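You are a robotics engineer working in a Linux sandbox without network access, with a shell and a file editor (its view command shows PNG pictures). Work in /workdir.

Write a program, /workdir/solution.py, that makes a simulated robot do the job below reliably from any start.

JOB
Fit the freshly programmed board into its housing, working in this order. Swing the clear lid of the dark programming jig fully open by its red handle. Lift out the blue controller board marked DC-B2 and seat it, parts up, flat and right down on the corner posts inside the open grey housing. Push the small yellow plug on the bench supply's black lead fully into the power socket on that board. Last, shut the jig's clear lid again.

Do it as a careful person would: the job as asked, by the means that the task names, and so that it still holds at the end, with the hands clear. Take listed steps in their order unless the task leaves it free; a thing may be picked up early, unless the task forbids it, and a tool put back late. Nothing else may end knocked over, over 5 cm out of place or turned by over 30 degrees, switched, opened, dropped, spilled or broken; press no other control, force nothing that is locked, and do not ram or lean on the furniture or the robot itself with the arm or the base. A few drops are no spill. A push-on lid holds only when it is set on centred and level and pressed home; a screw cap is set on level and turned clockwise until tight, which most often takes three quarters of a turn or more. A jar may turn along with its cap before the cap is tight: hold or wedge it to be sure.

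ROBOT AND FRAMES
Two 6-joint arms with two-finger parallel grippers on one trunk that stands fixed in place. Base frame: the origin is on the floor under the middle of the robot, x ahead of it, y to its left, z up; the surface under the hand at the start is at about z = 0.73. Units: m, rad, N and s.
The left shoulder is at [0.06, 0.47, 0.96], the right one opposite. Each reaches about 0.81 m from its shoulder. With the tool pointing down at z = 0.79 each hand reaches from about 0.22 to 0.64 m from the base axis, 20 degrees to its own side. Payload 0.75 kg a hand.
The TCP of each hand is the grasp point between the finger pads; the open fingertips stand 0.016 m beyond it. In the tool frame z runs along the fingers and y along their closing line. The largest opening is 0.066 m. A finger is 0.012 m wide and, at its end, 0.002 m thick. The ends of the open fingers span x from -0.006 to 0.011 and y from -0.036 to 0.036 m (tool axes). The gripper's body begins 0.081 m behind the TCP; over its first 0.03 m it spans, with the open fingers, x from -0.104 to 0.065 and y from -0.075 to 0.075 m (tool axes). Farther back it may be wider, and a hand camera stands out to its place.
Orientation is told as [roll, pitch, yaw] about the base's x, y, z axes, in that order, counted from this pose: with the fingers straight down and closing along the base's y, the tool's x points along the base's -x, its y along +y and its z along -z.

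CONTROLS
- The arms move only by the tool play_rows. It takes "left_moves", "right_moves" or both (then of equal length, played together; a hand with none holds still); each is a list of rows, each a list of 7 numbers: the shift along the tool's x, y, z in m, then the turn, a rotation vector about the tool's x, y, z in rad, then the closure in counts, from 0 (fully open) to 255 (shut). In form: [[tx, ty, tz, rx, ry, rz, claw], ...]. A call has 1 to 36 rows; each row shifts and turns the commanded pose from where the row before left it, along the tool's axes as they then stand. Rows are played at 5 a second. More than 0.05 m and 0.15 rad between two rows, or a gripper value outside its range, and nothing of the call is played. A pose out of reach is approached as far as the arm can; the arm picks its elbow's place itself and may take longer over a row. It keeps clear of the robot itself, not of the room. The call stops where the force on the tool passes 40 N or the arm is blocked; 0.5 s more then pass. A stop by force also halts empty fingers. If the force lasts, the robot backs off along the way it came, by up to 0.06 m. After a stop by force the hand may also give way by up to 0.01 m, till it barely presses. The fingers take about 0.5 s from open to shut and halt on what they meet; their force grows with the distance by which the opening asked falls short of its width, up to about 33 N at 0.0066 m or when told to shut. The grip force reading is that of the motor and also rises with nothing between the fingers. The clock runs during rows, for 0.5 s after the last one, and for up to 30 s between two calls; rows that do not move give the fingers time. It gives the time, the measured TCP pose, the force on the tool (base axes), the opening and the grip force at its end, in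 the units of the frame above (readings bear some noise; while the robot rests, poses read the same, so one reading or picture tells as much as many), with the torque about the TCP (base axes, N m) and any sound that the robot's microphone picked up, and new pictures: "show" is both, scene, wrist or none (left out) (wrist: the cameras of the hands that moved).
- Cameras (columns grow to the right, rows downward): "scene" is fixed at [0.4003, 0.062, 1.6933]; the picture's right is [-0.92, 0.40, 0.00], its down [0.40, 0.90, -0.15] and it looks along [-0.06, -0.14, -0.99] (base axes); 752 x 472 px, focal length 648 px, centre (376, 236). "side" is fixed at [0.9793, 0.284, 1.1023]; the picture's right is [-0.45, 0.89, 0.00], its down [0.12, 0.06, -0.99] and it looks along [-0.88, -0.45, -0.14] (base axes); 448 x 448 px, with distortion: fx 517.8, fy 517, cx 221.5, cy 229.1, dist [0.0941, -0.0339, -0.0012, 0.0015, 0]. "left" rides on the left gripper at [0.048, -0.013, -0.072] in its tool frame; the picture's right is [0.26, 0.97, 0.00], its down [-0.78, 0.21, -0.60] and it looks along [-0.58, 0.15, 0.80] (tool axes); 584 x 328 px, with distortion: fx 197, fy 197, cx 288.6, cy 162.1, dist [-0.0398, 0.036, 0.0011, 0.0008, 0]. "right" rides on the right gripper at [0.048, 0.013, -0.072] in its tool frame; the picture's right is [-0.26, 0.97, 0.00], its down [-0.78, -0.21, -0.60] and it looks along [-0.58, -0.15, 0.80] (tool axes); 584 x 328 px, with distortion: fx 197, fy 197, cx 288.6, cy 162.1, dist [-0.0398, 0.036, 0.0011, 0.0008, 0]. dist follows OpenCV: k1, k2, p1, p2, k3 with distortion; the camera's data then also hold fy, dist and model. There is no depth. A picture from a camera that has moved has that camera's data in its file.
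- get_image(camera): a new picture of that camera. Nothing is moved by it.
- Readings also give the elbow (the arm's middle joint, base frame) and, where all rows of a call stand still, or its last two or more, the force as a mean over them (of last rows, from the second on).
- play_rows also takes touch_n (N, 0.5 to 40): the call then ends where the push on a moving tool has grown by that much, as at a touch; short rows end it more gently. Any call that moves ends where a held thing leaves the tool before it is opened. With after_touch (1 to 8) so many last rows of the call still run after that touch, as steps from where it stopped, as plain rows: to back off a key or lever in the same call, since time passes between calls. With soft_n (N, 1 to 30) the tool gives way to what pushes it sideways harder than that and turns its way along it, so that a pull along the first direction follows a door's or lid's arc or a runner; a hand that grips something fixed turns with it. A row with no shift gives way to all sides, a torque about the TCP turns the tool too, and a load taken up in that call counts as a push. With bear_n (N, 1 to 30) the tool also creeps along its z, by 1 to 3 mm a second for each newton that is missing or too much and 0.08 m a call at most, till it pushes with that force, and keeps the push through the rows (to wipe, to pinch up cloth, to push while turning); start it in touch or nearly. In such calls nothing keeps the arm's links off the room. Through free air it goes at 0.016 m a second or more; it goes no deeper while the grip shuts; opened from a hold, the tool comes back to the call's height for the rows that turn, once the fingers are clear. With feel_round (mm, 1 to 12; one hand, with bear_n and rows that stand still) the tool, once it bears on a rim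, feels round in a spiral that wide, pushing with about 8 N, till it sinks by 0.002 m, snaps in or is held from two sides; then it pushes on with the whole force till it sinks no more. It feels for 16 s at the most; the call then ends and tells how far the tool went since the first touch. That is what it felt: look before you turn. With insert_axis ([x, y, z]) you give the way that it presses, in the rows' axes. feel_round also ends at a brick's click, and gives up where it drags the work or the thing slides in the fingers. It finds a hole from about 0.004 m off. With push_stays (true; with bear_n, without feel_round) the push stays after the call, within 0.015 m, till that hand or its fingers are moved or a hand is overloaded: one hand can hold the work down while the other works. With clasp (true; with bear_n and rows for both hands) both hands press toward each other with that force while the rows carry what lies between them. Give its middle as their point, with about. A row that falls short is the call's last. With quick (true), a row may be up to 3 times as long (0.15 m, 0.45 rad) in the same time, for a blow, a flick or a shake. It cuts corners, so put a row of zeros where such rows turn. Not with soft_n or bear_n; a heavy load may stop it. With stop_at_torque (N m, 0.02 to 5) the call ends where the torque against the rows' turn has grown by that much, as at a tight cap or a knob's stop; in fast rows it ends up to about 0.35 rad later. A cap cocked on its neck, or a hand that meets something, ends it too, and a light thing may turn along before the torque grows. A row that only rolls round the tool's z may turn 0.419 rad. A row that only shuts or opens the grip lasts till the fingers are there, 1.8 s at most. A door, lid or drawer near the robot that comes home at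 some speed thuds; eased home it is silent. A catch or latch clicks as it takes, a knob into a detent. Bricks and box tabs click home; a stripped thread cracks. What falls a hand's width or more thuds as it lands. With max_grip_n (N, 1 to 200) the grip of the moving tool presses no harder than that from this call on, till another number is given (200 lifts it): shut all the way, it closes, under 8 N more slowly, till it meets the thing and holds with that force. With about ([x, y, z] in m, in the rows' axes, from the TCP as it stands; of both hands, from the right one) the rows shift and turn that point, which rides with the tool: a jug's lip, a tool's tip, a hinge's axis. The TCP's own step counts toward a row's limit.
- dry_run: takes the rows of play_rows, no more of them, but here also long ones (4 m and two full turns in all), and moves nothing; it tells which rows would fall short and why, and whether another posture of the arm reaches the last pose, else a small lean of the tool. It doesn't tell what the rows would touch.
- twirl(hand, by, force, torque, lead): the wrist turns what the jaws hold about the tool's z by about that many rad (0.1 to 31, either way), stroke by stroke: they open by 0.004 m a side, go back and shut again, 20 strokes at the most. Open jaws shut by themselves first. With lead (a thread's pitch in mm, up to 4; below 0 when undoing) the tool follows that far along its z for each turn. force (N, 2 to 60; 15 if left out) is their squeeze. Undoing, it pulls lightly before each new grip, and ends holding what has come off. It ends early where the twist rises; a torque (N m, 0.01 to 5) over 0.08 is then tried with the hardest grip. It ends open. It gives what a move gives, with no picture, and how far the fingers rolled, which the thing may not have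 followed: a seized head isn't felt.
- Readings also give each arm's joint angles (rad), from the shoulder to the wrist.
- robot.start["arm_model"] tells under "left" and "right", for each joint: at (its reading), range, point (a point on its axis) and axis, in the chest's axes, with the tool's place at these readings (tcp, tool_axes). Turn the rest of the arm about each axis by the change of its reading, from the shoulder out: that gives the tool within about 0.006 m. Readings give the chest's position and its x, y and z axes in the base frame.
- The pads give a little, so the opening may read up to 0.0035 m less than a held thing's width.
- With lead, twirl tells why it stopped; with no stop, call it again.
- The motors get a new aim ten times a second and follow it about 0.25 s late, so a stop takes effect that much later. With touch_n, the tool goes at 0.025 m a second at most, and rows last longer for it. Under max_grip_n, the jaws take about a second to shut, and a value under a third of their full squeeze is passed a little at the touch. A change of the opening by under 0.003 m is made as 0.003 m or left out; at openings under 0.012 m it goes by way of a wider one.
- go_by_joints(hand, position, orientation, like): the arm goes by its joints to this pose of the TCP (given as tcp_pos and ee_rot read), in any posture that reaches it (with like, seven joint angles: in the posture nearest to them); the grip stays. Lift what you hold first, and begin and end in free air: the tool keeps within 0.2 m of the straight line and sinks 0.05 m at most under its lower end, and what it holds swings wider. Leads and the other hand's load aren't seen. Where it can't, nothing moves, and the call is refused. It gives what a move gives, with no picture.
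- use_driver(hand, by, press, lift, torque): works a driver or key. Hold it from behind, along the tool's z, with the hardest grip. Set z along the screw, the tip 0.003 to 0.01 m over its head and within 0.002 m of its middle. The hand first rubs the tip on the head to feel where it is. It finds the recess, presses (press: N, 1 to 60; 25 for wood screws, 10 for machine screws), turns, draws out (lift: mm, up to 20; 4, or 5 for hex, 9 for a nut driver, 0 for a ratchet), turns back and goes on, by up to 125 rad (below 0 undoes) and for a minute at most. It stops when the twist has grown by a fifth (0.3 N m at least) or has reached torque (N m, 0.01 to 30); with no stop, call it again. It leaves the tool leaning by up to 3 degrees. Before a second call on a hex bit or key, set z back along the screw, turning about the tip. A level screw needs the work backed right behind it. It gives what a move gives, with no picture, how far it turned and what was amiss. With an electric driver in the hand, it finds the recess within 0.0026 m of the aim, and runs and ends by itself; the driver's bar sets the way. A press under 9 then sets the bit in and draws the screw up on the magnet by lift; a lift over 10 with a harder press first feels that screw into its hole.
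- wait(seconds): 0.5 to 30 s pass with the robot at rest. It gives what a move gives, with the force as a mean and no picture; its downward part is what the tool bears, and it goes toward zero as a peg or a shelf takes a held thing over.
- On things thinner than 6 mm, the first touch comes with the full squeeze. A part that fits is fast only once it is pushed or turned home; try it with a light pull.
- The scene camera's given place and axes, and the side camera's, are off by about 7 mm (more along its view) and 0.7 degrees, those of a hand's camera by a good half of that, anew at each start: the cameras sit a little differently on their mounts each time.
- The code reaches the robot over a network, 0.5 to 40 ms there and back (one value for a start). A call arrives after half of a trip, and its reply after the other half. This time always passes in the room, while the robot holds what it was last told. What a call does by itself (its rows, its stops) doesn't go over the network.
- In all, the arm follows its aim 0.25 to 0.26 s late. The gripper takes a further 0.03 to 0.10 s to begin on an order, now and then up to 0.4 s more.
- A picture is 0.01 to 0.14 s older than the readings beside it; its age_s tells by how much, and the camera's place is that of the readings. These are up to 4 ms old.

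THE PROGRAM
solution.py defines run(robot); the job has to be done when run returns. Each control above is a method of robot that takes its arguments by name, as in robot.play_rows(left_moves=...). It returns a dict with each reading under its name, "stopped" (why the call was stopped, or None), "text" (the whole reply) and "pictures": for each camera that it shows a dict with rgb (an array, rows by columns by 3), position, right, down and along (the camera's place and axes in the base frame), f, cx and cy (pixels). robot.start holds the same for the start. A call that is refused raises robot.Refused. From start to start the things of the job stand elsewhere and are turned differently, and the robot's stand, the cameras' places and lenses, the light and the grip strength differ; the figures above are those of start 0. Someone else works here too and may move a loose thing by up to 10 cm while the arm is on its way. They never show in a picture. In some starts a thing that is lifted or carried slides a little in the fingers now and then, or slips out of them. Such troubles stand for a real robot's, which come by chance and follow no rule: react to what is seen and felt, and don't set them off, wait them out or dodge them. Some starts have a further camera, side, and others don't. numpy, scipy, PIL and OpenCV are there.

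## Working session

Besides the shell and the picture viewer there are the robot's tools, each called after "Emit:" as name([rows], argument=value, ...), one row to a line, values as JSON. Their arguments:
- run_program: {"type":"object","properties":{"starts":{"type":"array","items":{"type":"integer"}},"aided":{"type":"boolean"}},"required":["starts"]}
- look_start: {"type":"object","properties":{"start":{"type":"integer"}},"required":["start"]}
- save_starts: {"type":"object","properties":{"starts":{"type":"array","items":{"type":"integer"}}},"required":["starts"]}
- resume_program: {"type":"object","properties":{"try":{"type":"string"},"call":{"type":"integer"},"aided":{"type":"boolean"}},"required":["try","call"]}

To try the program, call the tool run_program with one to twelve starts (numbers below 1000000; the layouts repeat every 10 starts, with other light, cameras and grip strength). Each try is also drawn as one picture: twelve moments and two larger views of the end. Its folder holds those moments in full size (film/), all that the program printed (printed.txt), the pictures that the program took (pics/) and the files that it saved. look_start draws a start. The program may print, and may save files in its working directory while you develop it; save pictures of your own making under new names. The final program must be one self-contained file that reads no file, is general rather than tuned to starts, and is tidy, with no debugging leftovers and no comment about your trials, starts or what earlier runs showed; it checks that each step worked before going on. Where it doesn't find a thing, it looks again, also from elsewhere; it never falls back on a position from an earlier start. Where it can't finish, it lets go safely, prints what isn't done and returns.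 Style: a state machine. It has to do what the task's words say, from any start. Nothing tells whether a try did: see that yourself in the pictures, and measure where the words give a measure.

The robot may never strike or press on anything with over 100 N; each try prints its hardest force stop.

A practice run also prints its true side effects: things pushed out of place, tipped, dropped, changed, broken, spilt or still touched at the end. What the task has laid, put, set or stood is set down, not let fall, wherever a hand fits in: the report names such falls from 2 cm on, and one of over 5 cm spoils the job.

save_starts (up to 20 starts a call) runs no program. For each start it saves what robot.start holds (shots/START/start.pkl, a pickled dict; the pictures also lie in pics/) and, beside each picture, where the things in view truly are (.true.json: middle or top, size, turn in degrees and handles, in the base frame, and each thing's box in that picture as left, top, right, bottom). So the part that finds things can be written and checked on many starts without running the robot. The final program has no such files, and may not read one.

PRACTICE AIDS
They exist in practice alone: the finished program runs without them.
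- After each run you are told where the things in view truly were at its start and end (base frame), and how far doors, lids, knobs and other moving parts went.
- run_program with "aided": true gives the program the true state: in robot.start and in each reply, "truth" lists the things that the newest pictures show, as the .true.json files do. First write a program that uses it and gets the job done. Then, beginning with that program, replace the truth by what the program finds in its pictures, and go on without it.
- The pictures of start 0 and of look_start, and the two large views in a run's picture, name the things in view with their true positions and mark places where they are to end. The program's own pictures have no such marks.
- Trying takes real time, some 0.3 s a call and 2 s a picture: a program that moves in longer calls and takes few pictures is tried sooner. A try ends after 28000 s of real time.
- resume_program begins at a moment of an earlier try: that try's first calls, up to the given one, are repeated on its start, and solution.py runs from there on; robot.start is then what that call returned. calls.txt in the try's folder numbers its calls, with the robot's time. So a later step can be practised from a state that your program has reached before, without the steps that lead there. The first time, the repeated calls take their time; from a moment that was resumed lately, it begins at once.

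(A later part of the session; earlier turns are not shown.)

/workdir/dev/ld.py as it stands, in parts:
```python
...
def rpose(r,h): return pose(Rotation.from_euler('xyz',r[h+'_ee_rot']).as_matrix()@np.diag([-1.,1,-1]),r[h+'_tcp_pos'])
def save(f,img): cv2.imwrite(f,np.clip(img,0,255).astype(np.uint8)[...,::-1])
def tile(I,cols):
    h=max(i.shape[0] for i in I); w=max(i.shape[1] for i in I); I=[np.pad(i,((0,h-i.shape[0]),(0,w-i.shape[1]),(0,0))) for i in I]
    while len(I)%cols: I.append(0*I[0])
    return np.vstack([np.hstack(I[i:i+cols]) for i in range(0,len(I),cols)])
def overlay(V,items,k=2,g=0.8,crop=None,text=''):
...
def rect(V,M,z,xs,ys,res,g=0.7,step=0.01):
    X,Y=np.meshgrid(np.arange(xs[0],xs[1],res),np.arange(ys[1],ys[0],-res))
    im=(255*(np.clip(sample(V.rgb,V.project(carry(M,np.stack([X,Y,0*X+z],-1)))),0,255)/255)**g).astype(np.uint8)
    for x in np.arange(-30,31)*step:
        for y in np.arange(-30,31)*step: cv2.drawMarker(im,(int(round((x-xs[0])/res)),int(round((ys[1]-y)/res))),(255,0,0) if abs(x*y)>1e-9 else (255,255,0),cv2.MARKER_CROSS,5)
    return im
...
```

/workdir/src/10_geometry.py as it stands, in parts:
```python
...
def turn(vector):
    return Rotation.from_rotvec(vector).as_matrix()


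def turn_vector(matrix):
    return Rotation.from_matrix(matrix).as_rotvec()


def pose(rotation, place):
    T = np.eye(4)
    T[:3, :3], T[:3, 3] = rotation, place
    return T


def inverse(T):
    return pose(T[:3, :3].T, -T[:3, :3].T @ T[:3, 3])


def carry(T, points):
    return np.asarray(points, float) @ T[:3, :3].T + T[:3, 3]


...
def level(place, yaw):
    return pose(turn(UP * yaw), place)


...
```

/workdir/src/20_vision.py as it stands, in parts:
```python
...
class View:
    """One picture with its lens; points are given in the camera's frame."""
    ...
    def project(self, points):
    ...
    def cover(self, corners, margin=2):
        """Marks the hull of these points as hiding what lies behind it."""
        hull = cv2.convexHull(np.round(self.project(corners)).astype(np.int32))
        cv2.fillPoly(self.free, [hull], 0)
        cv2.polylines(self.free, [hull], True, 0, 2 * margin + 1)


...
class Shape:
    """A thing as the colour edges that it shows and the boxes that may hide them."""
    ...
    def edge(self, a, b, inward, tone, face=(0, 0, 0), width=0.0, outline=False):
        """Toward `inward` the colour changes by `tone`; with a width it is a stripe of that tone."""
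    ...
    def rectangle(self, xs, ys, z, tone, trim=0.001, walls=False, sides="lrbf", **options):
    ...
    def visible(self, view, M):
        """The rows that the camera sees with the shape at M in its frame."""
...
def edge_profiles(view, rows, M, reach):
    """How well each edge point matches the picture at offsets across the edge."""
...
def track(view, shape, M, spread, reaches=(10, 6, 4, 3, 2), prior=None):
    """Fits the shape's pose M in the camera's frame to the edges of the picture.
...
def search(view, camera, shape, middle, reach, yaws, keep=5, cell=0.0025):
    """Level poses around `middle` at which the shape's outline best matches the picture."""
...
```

View /workdir/view/a.png

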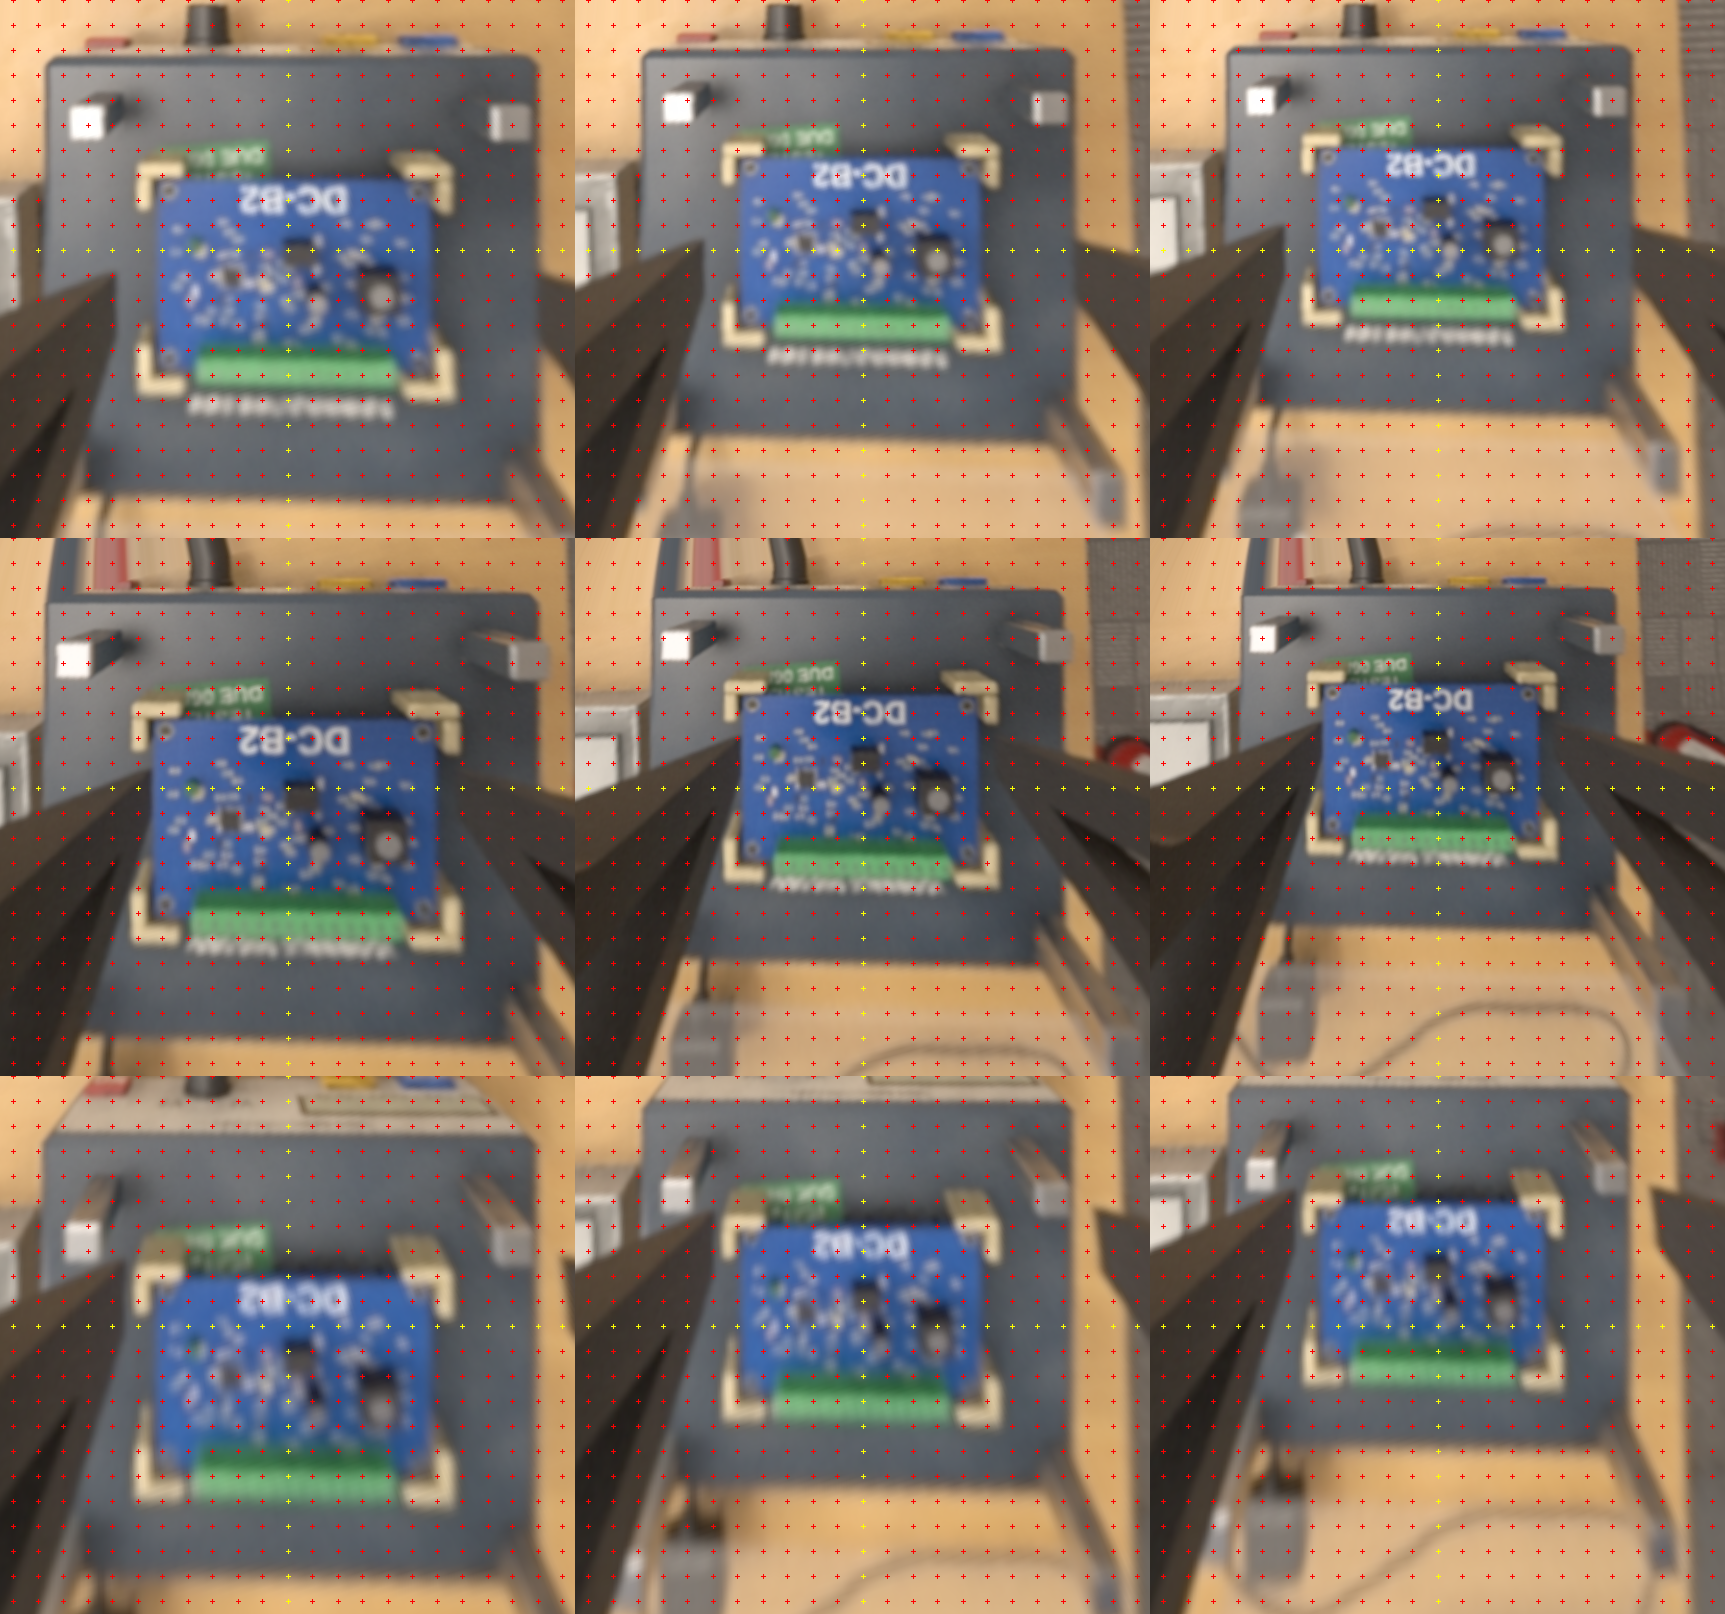

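```bash
cd /workdir; cat > src/30_models.py <<'E'

# ---------------------------------------------------------------- what the things look like

LIGHTER = np.array([1.0, 1.0, 1.0]) / 3
BLUER = np.array([-0.75, -0.25, 1.0])
GREENER = np.array([-0.4, 1.0, -0.6])
REDDER = np.array([1.0, -0.8, -0.2])

# The board's frame lies on its top face: x toward the socket's end, y toward the lettering.
SOCKET = np.array([0.030, -0.002, 0.011])
# The jig's frame lies on the table under the board: x along the hinge, y toward the handle.
JIG_TOP, NEST = 0.070, 0.0895
HINGE = np.array([0.0, -0.0806, 0.112])
HANDLE = np.array([0.0, 0.056, 0.143])
# The housing's frame lies on the table under its middle, x along its length.
RIM, SEAT = 0.032, 0.0135


def finger_points(points, side, opening):
    return np.asarray(points, float) * [1, side, 1] + EY * side * opening / 2


def finger_shape(opening):
    """The outline of the fingertips in the tool's frame."""
    shape = Shape(0.0012)
    near, far = np.array([0.008, 0.0007, 0.016]), np.array([-0.001, 0, 0.015])
    for side in (-1, 1):
        for a, b, inward in ((near, near + 0.03 * np.array([0.22, 0.40, -1]), (-1, -1, -1)),
                             (far, far + 0.03 * np.array([-0.37, 0.10, -1]), (1, 1, 0)),
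                             (near, far, (0, 1, -1))):
            shape.edge(*finger_points([a, b], side, opening), finger_points(inward, side, 0), -5 * LIGHTER)
    return shape


def finger_hulls(opening):
    """Convex pieces that together hold the fingers, in the tool's frame."""
    blade = [(0.008, 0, 0.016), (0.008, 0.001, 0.016), (-0.001, 0, 0.015),
             (0.021, 0.025, -0.045), (0.021, 0.005, -0.045), (-0.024, 0.005, -0.045), (-0.024, 0.025, -0.045)]
    root = [(0.020, 0.005, -0.040), (0.020, 0.030, -0.038), (0.020, 0.041, -0.046), (0.015, 0.045, -0.07),
            (0.015, 0.005, -0.07), (-0.024, 0.005, -0.045), (-0.024, 0.045, -0.07), (-0.024, 0.005, -0.07)]
    return [finger_points(piece, side, opening) for side in (-1, 1) for piece in (blade, root)]


def block(shape, xs, ys, zs, tone):
    """A box of one tone: its foot where a wall faces the camera, its top edge elsewhere."""
    shape.rectangle(xs, ys, zs[0], tone, walls=1)
    shape.rectangle(xs, ys, zs[1], tone, walls=-1)
    shape.box(xs, ys, zs)


def board_shape(socket=True):
    shape = Shape(0.002)
    shape.rectangle((-0.05, 0.05), (-0.035, 0.035), 0, 3 * BLUER, trim=0.002, sides="lrf", outline=True)
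    shape.edge((-0.034, -0.0255, 0), (0.034, -0.0255, 0), UP - EY, 3 * GREENER, EY)
    shape.rectangle((-0.035, 0.035), (-0.033, -0.0255), 0.009, 4 * GREENER, outline=True, sides="lrb")
    shape.edge((-0.034, -0.0255, 0.009), (0.034, -0.0255, 0.009), -EY, 4 * LIGHTER, UP, outline=True)
    shape.box((-0.035, 0.035), (-0.033, -0.0255), (0, 0.009))
    if socket:
        shape.spacing = 0.0012
        x, y, z = SOCKET
        block(shape, (x - 0.0065, x + 0.0065), (y - 0.0065, y + 0.0065), (0, z), -2 * BLUER - 2 * LIGHTER)
        for angle in np.arange(8) * np.pi / 4:
            out, side = turn(UP * angle)[:, :2].T
            shape.edge(SOCKET + 0.0045 * out - 0.001 * side, SOCKET + 0.0045 * out + 0.001 * side,
                       -out, 2 * LIGHTER, UP)
    return shape


def jig_shape(shut):
    shape = Shape(0.005)
    xs, ys = (-0.1, 0.1), (-0.1, 0.08)
    dark = 1.5 * BLUER - 1.5 * LIGHTER
    shape.rectangle(xs, ys, 0, dark, trim=0.006, walls=1, sides="lrb", outline=True)
    shape.rectangle(xs, ys, JIG_TOP, dark, trim=0.006, walls=-1, sides="lrb", outline=True)
    shape.rectangle(xs, ys, JIG_TOP, dark, trim=0.006, sides="f", outline=True)
    shape.box(xs, ys, (0, JIG_TOP))
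    shape.spacing = 0.003
    for x in (-1, 1):
        shape.rectangle((0.07 * x - 0.006, 0.07 * x + 0.006), (0.054, 0.066), 0.11, 4 * LIGHTER)
        for y in (-1, 1):
            shape.edge((0.054 * x, 0.026 * y, 0.097), (0.054 * x, 0.040 * y, 0.097), EX, 3 * LIGHTER, UP, 0.004)
            shape.edge((0.041 * x, 0.039 * y, 0.097), (0.055 * x, 0.039 * y, 0.097), EY, 3 * LIGHTER, UP, 0.004)
    if shut:
        shape.spacing = 0.002
        for side in (-1, 1):
            shape.edge(HANDLE + [-0.03, 0.005 * side, 0], HANDLE + [0.03, 0.005 * side, 0],
                       -side * EY, 3 * REDDER, outline=True)
    return shape


def housing_shape():
    shape = Shape(0.003)
    xs, ys = (-0.065, 0.065), (-0.05, 0.05)
    shape.rectangle(xs, ys, 0, 3 * BLUER, trim=0.003, walls=1, outline=True)
    shape.rectangle(xs, ys, RIM, 3 * BLUER, trim=0.003, walls=-1, outline=True)
    shape.rectangle((-0.063, 0.063), (-0.048, 0.048), RIM, -4 * LIGHTER, trim=0.003, outline=True)
    shape.rectangle((-0.035, 0.035), (-0.02, 0.02), 0.004, 8 * LIGHTER, trim=0.002)
    for side in (-1, 1):
        shape.box(sorted((0.063 * side, 0.065 * side)), ys, (0, RIM))
        shape.box(xs, sorted((0.048 * side, 0.05 * side)), (0, RIM))
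    return shape
E
cat >> dev/ld.py <<'E'
def wrist(r,h,C=None):
    V=View(r['pictures'][h])
    if C is not None:
        for hull in finger_hulls(r[h+'_width']): V.cover(carry(inverse(C),hull))
        V.pose=rpose(r,h)@C
    return V
def calib(r,h):
    V=View(r['pictures'][h]); C=inverse(rpose(r,h))@V.pose
    return inverse(track(V,finger_shape(r[h+'_width']),inverse(C),[.005]*3+[.004]*3,(20,14,10,6,4,3,2))[0])
def refine(sh,views,minn=8):
    """per straight edge: the shift across it that explains the residuals in all views"""
    R=np.array(sh.rows); key=lambda r:(tuple(np.round(r[:3]-(r[:3]@r[3:6])*r[3:6],5)),tuple(np.round(r[3:15],2)))
    G={}
    for V,M in views:
        rows=sh.visible(V,M)
        if not len(rows): continue
        px,ac,m=edge_profiles(V,rows,M,5); mid=m[:,1:-1]; b=mid.argmax(1); n=np.arange(len(b))
        l,c,r=m[n,b],m[n,b+1],m[n,b+2]; f=b-5+np.clip(.5*(r-l)/np.maximum(2*c-l-r,1e-6),-.5,.5)
        J=np.array([np.sum((V.project(carry(M,rows[:,:3]+1e-4*e))-px)*ac,1)*10 for e in np.eye(3)]).T
        for i in n: G.setdefault(key(rows[i]),[]).append((*J[i],f[i],c[i]))
    for k,v in G.items():
        v=np.array(v); g=v[v[:,4]>0.6]
        if len(g)<minn: print(np.array(k[0])*1e3,k[1][:3],'weak',len(v),np.median(v[:,4]).round(1)); continue
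        w=np.ones(len(g))
        for _ in range(10):
            x=np.linalg.solve(g[:,:3].T*w@g[:,:3]+.3*np.eye(3),g[:,:3].T@(w*g[:,3])); e=g[:,3]-g[:,:3]@x; w=1/(1+(e/.7)**2)
        print((np.array(k[0])*1e3).round(1),'xyz'[np.argmax(np.abs(k[1][:3]))],'n',len(g),'/',len(v),'resp',np.median(v[:,4]).round(1),'shift',x.round(1),'mad',np.median(abs(e)).round(2))
E
cat > dev/g6.py <<'E'
exec(open('dev/ld.py').read())
d=pickle.load(open('runs/006_start3/log.pkl','rb')); C={h:calib(d['start'],h) for h in ('left','right')}
J=level([0.448,0.007,TABLE],43*DEG); sh=jig_shape(False).add(board_shape(),level(UP*NEST,0)); I=[]
E=[e for e in d['log'] if e['tag']=='board' and e['h']=='left']
Ms=[]
for k,e in enumerate(E):
    V=wrist(e['r'],'left',C['left'])
    M,sc=track(V,sh,inverse(V.pose)@J,[.02,.02,.02,.07,.07,.07],(20,14,10,6,4,3,2))
    W=V.pose@M; print(k,round(sc,2),(W[:3,3]-J[:3,3])*1e3,turn_vector(W[:3,:3]@J[:3,:3].T)/DEG); Ms.append((V,M))
    V2=wrist(e['r'],'left',C['left']); V2.rgb=V2.rgb+(1-V2.free[...,None])*np.float32([25,0,0])
    if k in (1,3,5,7,8,11): I.append(overlay(V2,[(sh,M)],1.5))
refine(sh,Ms)
save('view/a.png',tile(I,2))
E
python3 dev/g6.py
```

```text
0 0.76 [ 5.9084 10.6219  1.4834] [ 2.0779 -0.2856  2.3273]
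1 0.7 [5.6828 7.251  2.0634] [ 0.6659 -1.3392  2.1449]
2 0.71 [5.2792 6.7255 2.6448] [ 0.9849 -1.7256  2.0987]
3 0.71 [5.1242 5.6784 1.6643] [ 0.6504 -1.2257  1.7054]
4 0.66 [-0.1506  4.1296  2.3328] [-0.1656  0.0897  1.0117]
5 0.59 [-0.6696  1.8271  1.064 ] [-0.6673 -0.7049  0.6182]
6 0.55 [0.7477 2.2681 0.538 ] [-0.2242 -1.6094  1.8829]
7 0.55 [-0.6106  0.2076 -0.0765] [-1.063  -0.7561  0.0453]
8 0.57 [ 0.0369  2.6644 -2.0126] [-0.4436  0.3213  1.0586]
9 0.66 [ 4.8536  6.1803 -2.7675] [ 0.3028 -0.3824  1.6768]
10 0.65 [ 4.5429 -2.5702 -5.2508] [-1.3305 -0.8028  0.2228]
11 0.71 [6.626  8.101  0.0094] [ 0.0285 -0.9685  1.3841]
[-100.    0.   70.] y n 98 / 163 resp 0.9 shift [ 0.2 -0.   0.2] mad 0.63
[100.   0.  70.] y n 210 / 270 resp 1.4 shift [-0.1  0.   0.3] mad 0.19
[   0. -100.   70.] x n 68 / 389 resp 0.1 shift [0.  0.8 0.9] mad 0.35
[ 0. 80. 70.] x n 251 / 252 resp 1.4 shift [ 0.  -0.1 -0.1] mad 0.14
[-76.   0. 110.] y n 18 / 18 resp 2.9 shift [-0.7  0.  -0.5] mad 0.38
[-64.   0. 110.] y n 17 / 17 resp 4.6 shift [-1.8  0.  -0.4] mad 0.3
[  0.  54. 110.] x n 42 / 44 resp 2.8 shift [0.  0.3 0.5] mad 0.57
[  0.  66. 110.] x n 45 / 45 resp 2.8 shift [-0.  -0.3 -0.6] mad 1.08
[-54.   0.  97.] y n 34 / 44 resp 2.1 shift [-0.2 -0.  -2.7] mad 0.31
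[  0. -39.  97.] x n 40 / 40 resp 1.8 shift [ 0.   0.6 -3.7] mad 0.3
[-54.   0.  97.] y n 31 / 32 resp 2.2 shift [-0.4 -0.  -2.3] mad 0.21
[ 0. 39. 97.] x n 30 / 31 resp 2.1 shift [-0.   1.  -2.2] mad 0.54
[ 64.   0. 110.] y n 27 / 27 resp 3.7 shift [ 0.3 -0.  -0.4] mad 0.24
[ 76.   0. 110.] y n 18 / 27 resp 1.2 shift [0.3 0.  0. ] mad 0.33
[54.  0. 97.] y n 45 / 53 resp 1.6 shift [-0.3 -0.  -4. ] mad 0.39
[  0. -39.  97.] x n 54 / 55 resp 2.0 shift [ 0.  -0.8 -4.8] mad 0.23
[54.  0. 97.] y n 59 / 60 resp 2.1 shift [-0.7  0.  -2.2] mad 0.48
[ 0. 39. 97.] x n 56 / 60 resp 1.4 shift [-0.   1.2 -1.1] mad 0.68
[-50.    0.   89.5] y n 241 / 241 resp 2.2 shift [-0.1 -0.  -0. ] mad 0.42
[50.   0.  89.5] y n 363 / 369 resp 2.0 shift [ 0.6  0.  -0.6] mad 0.42
[ 0.  35.  89.5] x n 445 / 445 resp 1.9 shift [0.  0.6 0.6] mad 0.77
[  0.  -25.5  89.5] x n 394 / 394 resp 1.5 shift [ 0.  -0.1 -0.2] mad 0.16
[-35.    0.   98.5] y n 24 / 24 resp 1.5 shift [-0.6 -0.   0.2] mad 0.4
[35.   0.  98.5] y n 32 / 33 resp 1.3 shift [ 0.1  0.  -0.3] mad 0.54
[  0.  -33.   98.5] x n 391 / 392 resp 1.5 shift [ 0.  -0.7  1.1] mad 0.5
[  0.  -25.5  98.5] x n 386 / 386 resp 3.1 shift [0.  0.5 0.5] mad 0.14
[23.5  0.  89.5] y n 81 / 81 resp 1.7 shift [ 0.2  0.  -0.5] mad 0.23
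[ 0.   4.5 89.5] x n 103 / 103 resp 2.2 shift [0.  0.4 1.3] mad 0.22
[ 36.5   0.  100.5] y n 67 / 72 resp 1.8 shift [ 0.8  0.  -2.2] mad 0.23
[  0.   -8.5 100.5] x n 97 / 108 resp 1.3 shift [ 0.  -0.1  0.1] mad 0.44
[ 34.5   0.  100.5] y n 22 / 22 resp 1.4 shift [-1.2  0.   0.1] mad 0.23
[ 17.2  17.2 100.5] x n 22 / 22 resp 1.6 shift [-0.7 -0.7  0.1] mad 0.25
[  0.    2.5 100.5] x n 22 / 22 resp 1.8 shift [-0.  -0.2  0.7] mad 0.17
[ 12.8 -12.8 100.5] x n 24 / 24 resp 1.7 shift [ 0.  -0.   0.3] mad 0.22
[ 25.5   0.  100.5] y n 24 / 24 resp 1.6 shift [-0.2 -0.   0.7] mad 0.51
[ 10.8  10.8 100.5] x n 24 / 24 resp 1.5 shift [0.2 0.2 0.9] mad 0.36
[  0.   -6.5 100.5] x n 24 / 24 resp 1.3 shift [0.  0.7 0.5] mad 0.23
[ 19.2 -19.2 100.5] x n 23 / 23 resp 1.4 shift [-0.6  0.6  0.3] mad 0.15
[36.5  0.  89.5] y n 27 / 27 resp 1.7 shift [-1.1  0.   0.9] mad 0.36
[ 23.5   0.  100.5] y n 27 / 27 resp 1.1 shift [-1.2 -0.   0.4] mad 0.59
[100.   0.   0.] y n 24 / 26 resp 1.1 shift [-5.4  0.   0.2] mad 0.08
```

View /workdir/view/a.png

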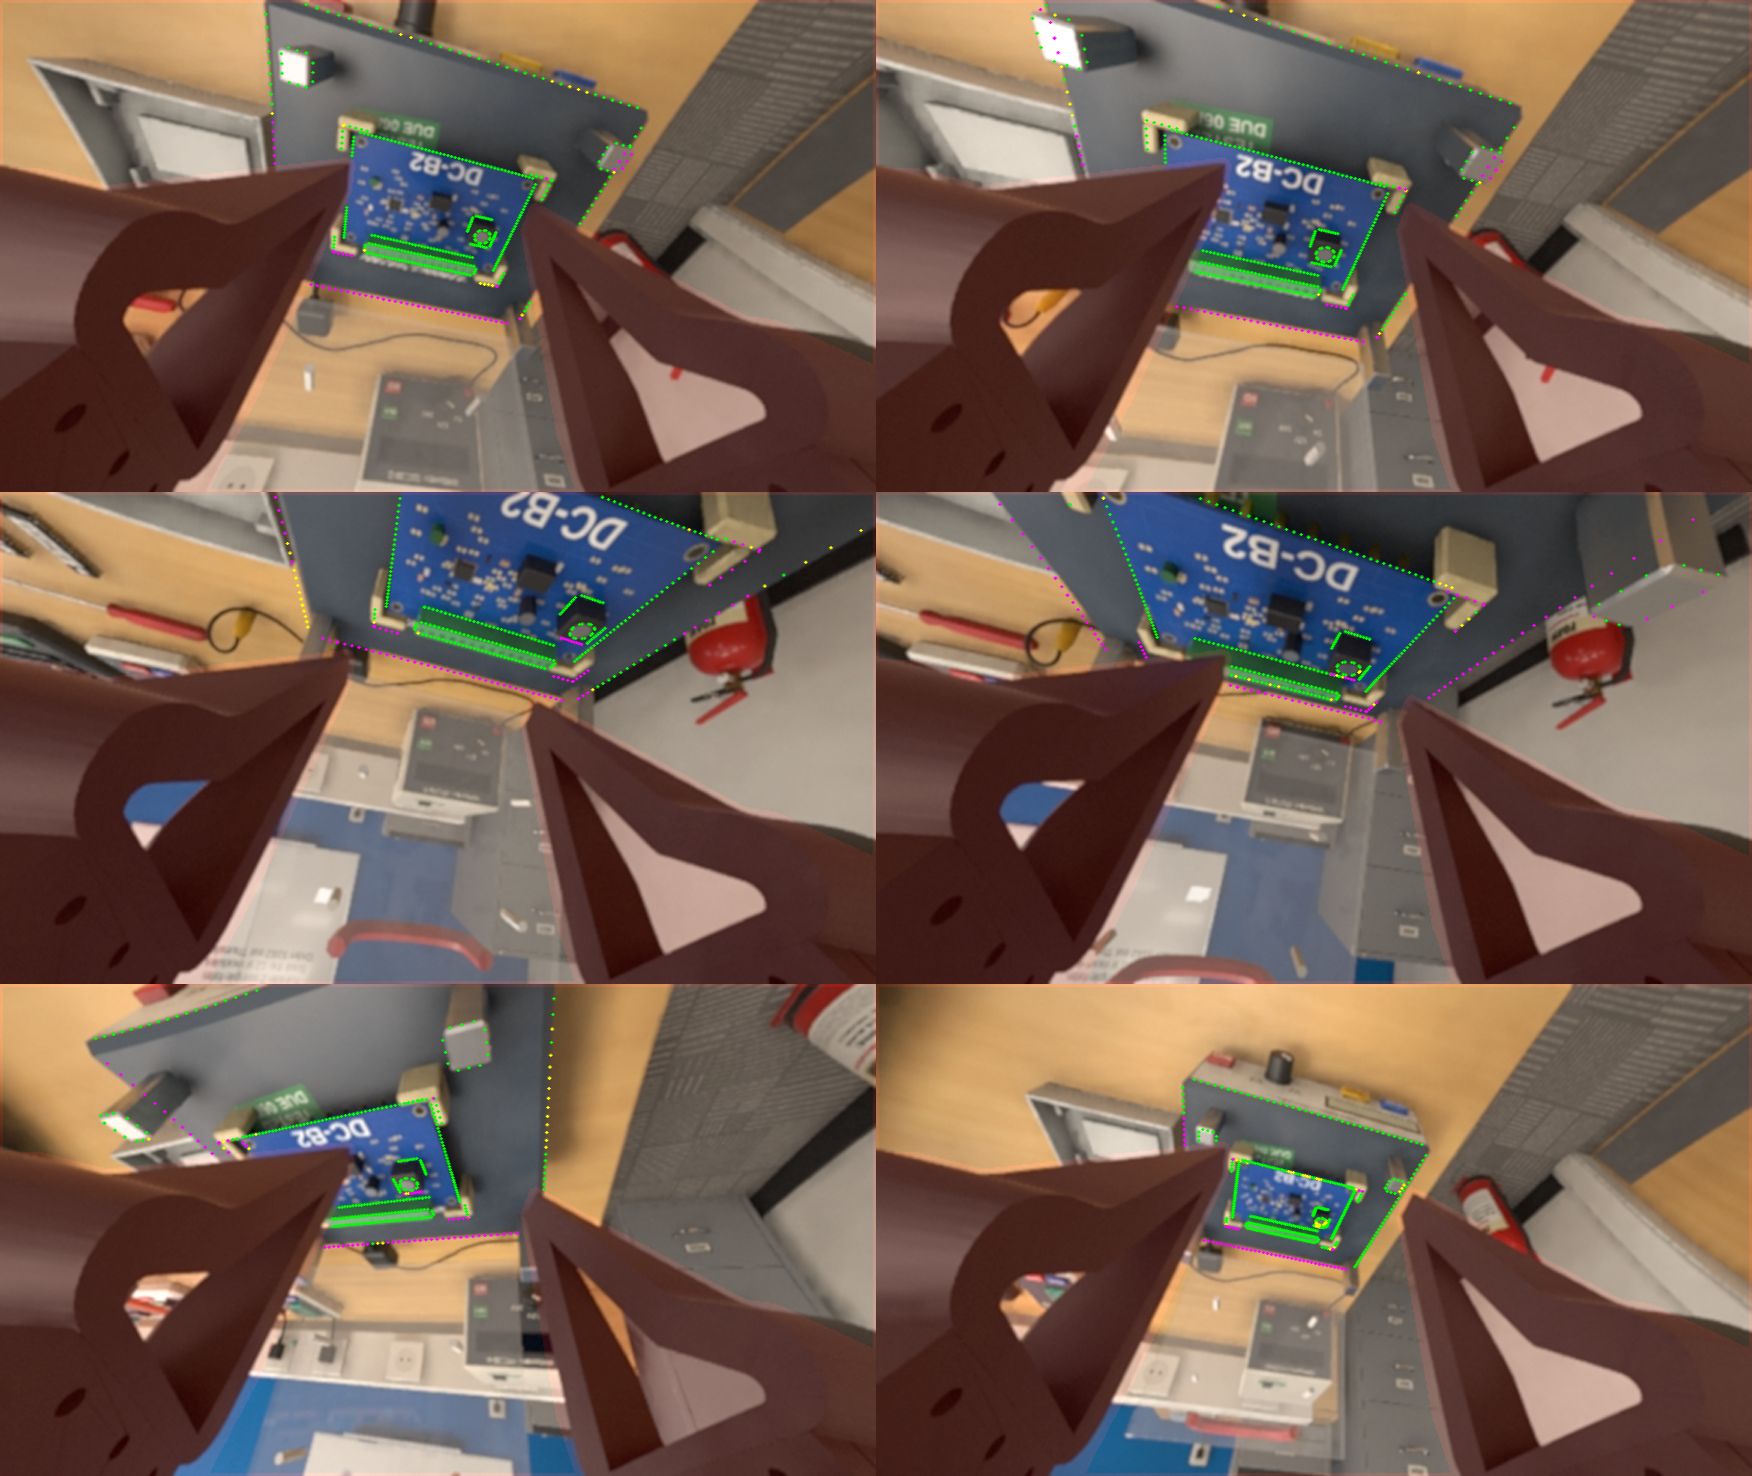

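```bash
cd /workdir; cat >> dev/ld.py <<'E'
def bundle(sh,views,fixed=lambda r:False,sig=3.0,reaches=(7,5,4,3,3),minn=8):
    R0=np.array(sh.rows); key=lambda r:(tuple(np.round(r[:3]-(r[:3]@r[3:6])*r[3:6],5)),tuple(np.round(r[3:15],2)))
    keys=list(dict.fromkeys(key(r) for r in R0)); g=np.array([keys.index(key(r)) for r in R0]); nE=len(keys)
    s=np.array([0.02 if fixed(R0[list(g).index(i)]) else sig for i in range(nE)]).repeat(3)
    X=np.zeros((nE,3)); Ms=[M for V,M in views]
    tagged=Shape(); tagged.boxes=sh.boxes; tagged.rows=np.c_[R0,g]
    for reach in reaches:
        A=[];b=[];W=[];G=[];Q=[]
        for vi,(V,_) in enumerate(views):
            M=Ms[vi]; rows=tagged.visible(V,M).copy()
            if not len(rows): continue
            gi=rows[:,16].astype(int); rows[:,:3]+=X[gi]*1e-3
            px,ac,m=edge_profiles(V,rows,M,reach); mid=m[:,1:-1]; k=mid.argmax(1); n=np.arange(len(k))
            l,c,r=m[n,k],m[n,k+1],m[n,k+2]; f=k-reach+np.clip(.5*(r-l)/np.maximum(2*c-l-r,1e-6),-.5,.5)
            Jr=np.zeros((len(k),3*nE+6*len(views)))
            for j,e in enumerate(np.eye(3)): Jr[n,3*gi+j]=np.sum((V.project(carry(M,rows[:,:3]+1e-4*e))-px)*ac,1)*10
            for j,e in enumerate(1e-5*np.eye(6)): Jr[:,3*nE+6*vi+j]=np.sum((V.project(carry(M@pose(turn(e[3:]),e[:3]),rows[:,:3]))-px)*ac,1)*100
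            A.append(Jr);b.append(f);W.append(np.clip(1.5*c-.5,0,1)*(c>=l)*(c>=r));G.append(gi);Q.append(c)
        A=np.vstack(A);b=np.concatenate(b);W=np.concatenate(W);G=np.concatenate(G);Q=np.concatenate(Q); w=W/(1+(b/reach*2)**2)
        P=np.r_[1/s**2,np.tile([1/20**2]*3+[1/50**2]*3,len(views))]*3; x0=np.r_[X.ravel(),np.zeros(6*len(views))]
        for _ in range(5):
            x=np.linalg.solve(A.T*w@A+np.diag(P),A.T@(w*b)-P*x0); e=b-A@x; w=W/(1+(e/(.25*reach))**2)**2
        X+=x[:3*nE].reshape(-1,3)
        for vi in range(len(views)): d=x[3*nE+6*vi:][:6]*1e-3; Ms[vi]=Ms[vi]@pose(turn(d[3:]),d[:3])
    for i,k in enumerate(keys):
        m=G==i
        if m.sum()>=minn: print((np.array(k[0])*1e3).round(1),'xyz'[np.argmax(np.abs(k[1][:3]))],'->',(np.array(k[0])*1e3+X[i]).round(1),int((W[m]>.3).sum()),'/',m.sum(),'r',np.median(Q[m]).round(1),'mad',np.median(abs(e[m])).round(2))
    return Ms
E
cat > dev/g6.py <<'E'
exec(open('dev/ld.py').read())
d=pickle.load(open('runs/006_start3/log.pkl','rb')); C={h:calib(d['start'],h) for h in ('left','right')}
J=level([0.448,0.007,TABLE],43*DEG); sh=jig_shape(False).add(board_shape(),level(UP*NEST,0)); I=[]
E=[e for e in d['log'] if e['tag']=='board' and e['h']=='left']
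Ms=[]
for k,e in enumerate(E):
    V=wrist(e['r'],'left',C['left'])
    M,sc=track(V,sh,inverse(V.pose)@J,[.02,.02,.02,.07,.07,.07],(20,14,10,6,4,3,2)); Ms.append((V,M))
N=bundle(sh,Ms,lambda r:abs(r[2]-NEST)<1e-4 and (abs(r[0])>.0499 or r[1]>.034),minn=30)
for (V,_),M in zip(Ms,N): W=V.pose@M; print((W[:3,3]-J[:3,3])*1e3,turn_vector(W[:3,:3]@J[:3,:3].T)/DEG)
H=level([0.339,-0.156,TABLE],45*DEG); sh=housing_shape(); Ms=[]
for k,e in enumerate([e for e in d['log'] if e['tag']=='housing' and e['r']['pictures']]):
    V=wrist(e['r'],'right',C['right'])
    M,sc=max((track(V,sh,inverse(V.pose)@T,[.02,.02,.02,.07,.07,.07]) for T in search(V,V.pose,sh,H[:3,3],0.04,np.array([39,45,51])*DEG,keep=3)),key=lambda x:x[1])
    W=V.pose@M; print(k,round(sc,2),(W[:3,3]-H[:3,3])*1e3,turn_vector(W[:3,:3]@H[:3,:3].T)/DEG)
    if sc>.5: Ms.append((V,M))
N=bundle(sh,Ms,lambda r:r[2]==RIM and (abs(r[0])>.0649 or abs(r[1])>.0499))
I=[rect(Ms[k][0],N[k],z,(-.07,.07),(-.055,.055),2.4e-4,1) for k in (2,5,7) for z in (0.004,0.011,0.018)]
save('view/a.png',tile(I,3))
E
python3 dev/g6.py
```

```text
[-100.    0.   70.] y -> [-98.8  -0.   70.1] 92 / 165 r 0.7 mad 0.82
[100.   0.  70.] y -> [97.8  0.  71.3] 199 / 271 r 1.4 mad 0.2
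[   0. -100.   70.] x -> [   0.  -100.1   67.3] 80 / 391 r -0.0 mad 3.47
[ 0. 80. 70.] x -> [ 0.  78.4 72.1] 248 / 251 r 1.4 mad 0.13
[  0.  54. 110.] x -> [ -0.   54.1 110. ] 40 / 44 r 2.7 mad 0.33
[  0.  66. 110.] x -> [  0.   65.2 108.6] 45 / 45 r 2.8 mad 0.18
[-54.   0.  97.] y -> [-54.4  -0.   94.1] 44 / 44 r 2.6 mad 0.21
[  0. -39.  97.] x -> [  0.  -38.1  94.8] 41 / 41 r 1.9 mad 0.19
[-54.   0.  97.] y -> [-54.1   0.   94.5] 32 / 33 r 2.0 mad 0.3
[ 0. 39. 97.] x -> [ 0.  39.9 96. ] 30 / 31 r 2.0 mad 0.29
[54.  0. 97.] y -> [52.9  0.  94.6] 54 / 54 r 2.2 mad 0.21
[  0. -39.  97.] x -> [ -0.  -38.4  94.9] 55 / 55 r 2.0 mad 0.2
[54.  0. 97.] y -> [52.9 -0.  94.5] 60 / 60 r 2.0 mad 0.34
[ 0. 39. 97.] x -> [-0.  39.8 95.2] 56 / 60 r 1.5 mad 0.37
[-50.    0.   89.5] y -> [-50.    0.   89.5] 242 / 242 r 2.2 mad 0.34
[50.   0.  89.5] y -> [50.   0.  89.5] 362 / 369 r 2.0 mad 0.26
[ 0.  35.  89.5] x -> [ 0.  35.  89.5] 424 / 442 r 1.9 mad 0.51
[  0.  -25.5  89.5] x -> [  0.  -25.   91.4] 388 / 388 r 1.5 mad 0.12
[35.   0.  98.5] y -> [34.7 -0.  99. ] 33 / 33 r 1.3 mad 0.28
[  0.  -33.   98.5] x -> [ -0.  -32.9 101.8] 391 / 393 r 1.5 mad 0.31
[  0.  -25.5  98.5] x -> [  0.  -24.5 100.7] 385 / 385 r 3.1 mad 0.12
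[23.5  0.  89.5] y -> [23.2 -0.  89.9] 81 / 81 r 1.7 mad 0.16
[ 0.   4.5 89.5] x -> [-0.   4.6 91.5] 102 / 102 r 2.2 mad 0.23
[ 36.5   0.  100.5] y -> [36.5  0.  99.7] 66 / 72 r 1.8 mad 0.23
[  0.   -8.5 100.5] x -> [  0.   -8.7 101.3] 79 / 108 r 1.2 mad 0.41
[ 5.0739 11.1594  4.5643] [ 1.4053 -0.6434  2.3102]
[3.1058 9.9727 2.9308] [ 1.9611 -0.3167  2.3063]
[2.4062 9.1767 3.0945] [ 2.102  -0.5269  2.1166]
[3.1969 8.5105 1.6908] [ 1.9865 -0.3143  2.0052]
[-0.1869  6.0001  1.7859] [0.9296 0.0281 1.5322]
[-2.774   4.2491  0.6658] [0.7043 0.5228 1.1083]
[-4.0912  4.9067  0.7354] [0.9358 0.9566 1.1156]
[-3.7987  3.7221 -0.1877] [0.6341 0.9216 0.9205]
[-1.1453  7.494  -1.1223] [1.2265 0.7402 1.2122]
[ 2.9813 11.2811 -0.6637] [1.8142 0.433  1.7758]
[-2.9506  7.9594 -2.3846] [0.599  0.5406 0.5764]
[ 3.32   11.8505  2.3251] [ 0.6806 -0.5736  1.4397]
0 0.61 [-7.9129  7.3743  4.4774] [4.875  2.0388 2.1089]
1 0.6 [-6.4723  4.8567  4.196 ] [5.5683 4.2721 1.5127]
2 0.43 [-2.1762  7.3008 -0.1573] [0.5917 4.3429 2.2907]
3 0.5 [-3.0768  4.2996  1.0804] [0.5028 1.7325 1.139 ]
4 0.59 [-3.8047  7.6653 -0.0907] [1.2997 1.1557 0.8645]
5 0.55 [-4.6898  6.5115 -0.2248] [2.3022 1.1763 1.143 ]
6 0.64 [-0.625   4.2185  4.6609] [-2.2864 -2.7334  1.0076]
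7 0.62 [-3.8213  6.3154  2.3797] [2.0393 3.0423 1.3171]
8 0.4 [ 7.4145  8.9564 -2.0754] [0.023  0.2384 3.8679]
9 0.62 [-4.5083  7.6607  1.6757] [-2.5183 -1.1739  1.1504]
[-65.   0.  32.] y -> [-65.  -0.  32.] 96 / 96 r 1.3 mad 0.15
[65.  0. 32.] y -> [65.  0. 32.] 114 / 114 r 1.6 mad 0.14
[  0. -50.  32.] x -> [ -0. -50.  32.] 231 / 231 r 1.8 mad 0.2
[ 0. 50. 32.] x -> [ 0. 50. 32.] 208 / 208 r 1.6 mad 0.12
[-63.   0.  32.] y -> [-62.2  -0.   31.8] 129 / 129 r 3.2 mad 0.23
[63.  0. 32.] y -> [60.6  0.  31.1] 112 / 113 r 1.6 mad 0.25
[  0. -48.  32.] x -> [  0.  -46.4  31.8] 219 / 228 r 2.0 mad 0.19
[ 0. 48. 32.] x -> [-0.  46.9 31.8] 207 / 207 r 2.8 mad 0.16
[-35.   0.   4.] y -> [-38.2   0.    8.6] 84 / 84 r 2.8 mad 0.26
[35.  0.  4.] y -> [39.2 -0.   6.7] 58 / 60 r 3.8 mad 0.17
[  0. -20.   4.] x -> [ -0.  -22.1   7.4] 145 / 145 r 3.6 mad 0.13
[ 0. 20.  4.] x -> [ 0.  21.4  8. ] 135 / 136 r 3.6 mad 0.2Traceback (most recent call last):
  File "/workdir/dev/g6.py", line 18, in <module>
    I=[rect(Ms[k][0],N[k],z,(-.07,.07),(-.055,.055),2.4e-4,1) for k in (2,5,7) for z in (0.004,0.011,0.018)]
            ~~^^^
IndexError: list index out of range
```

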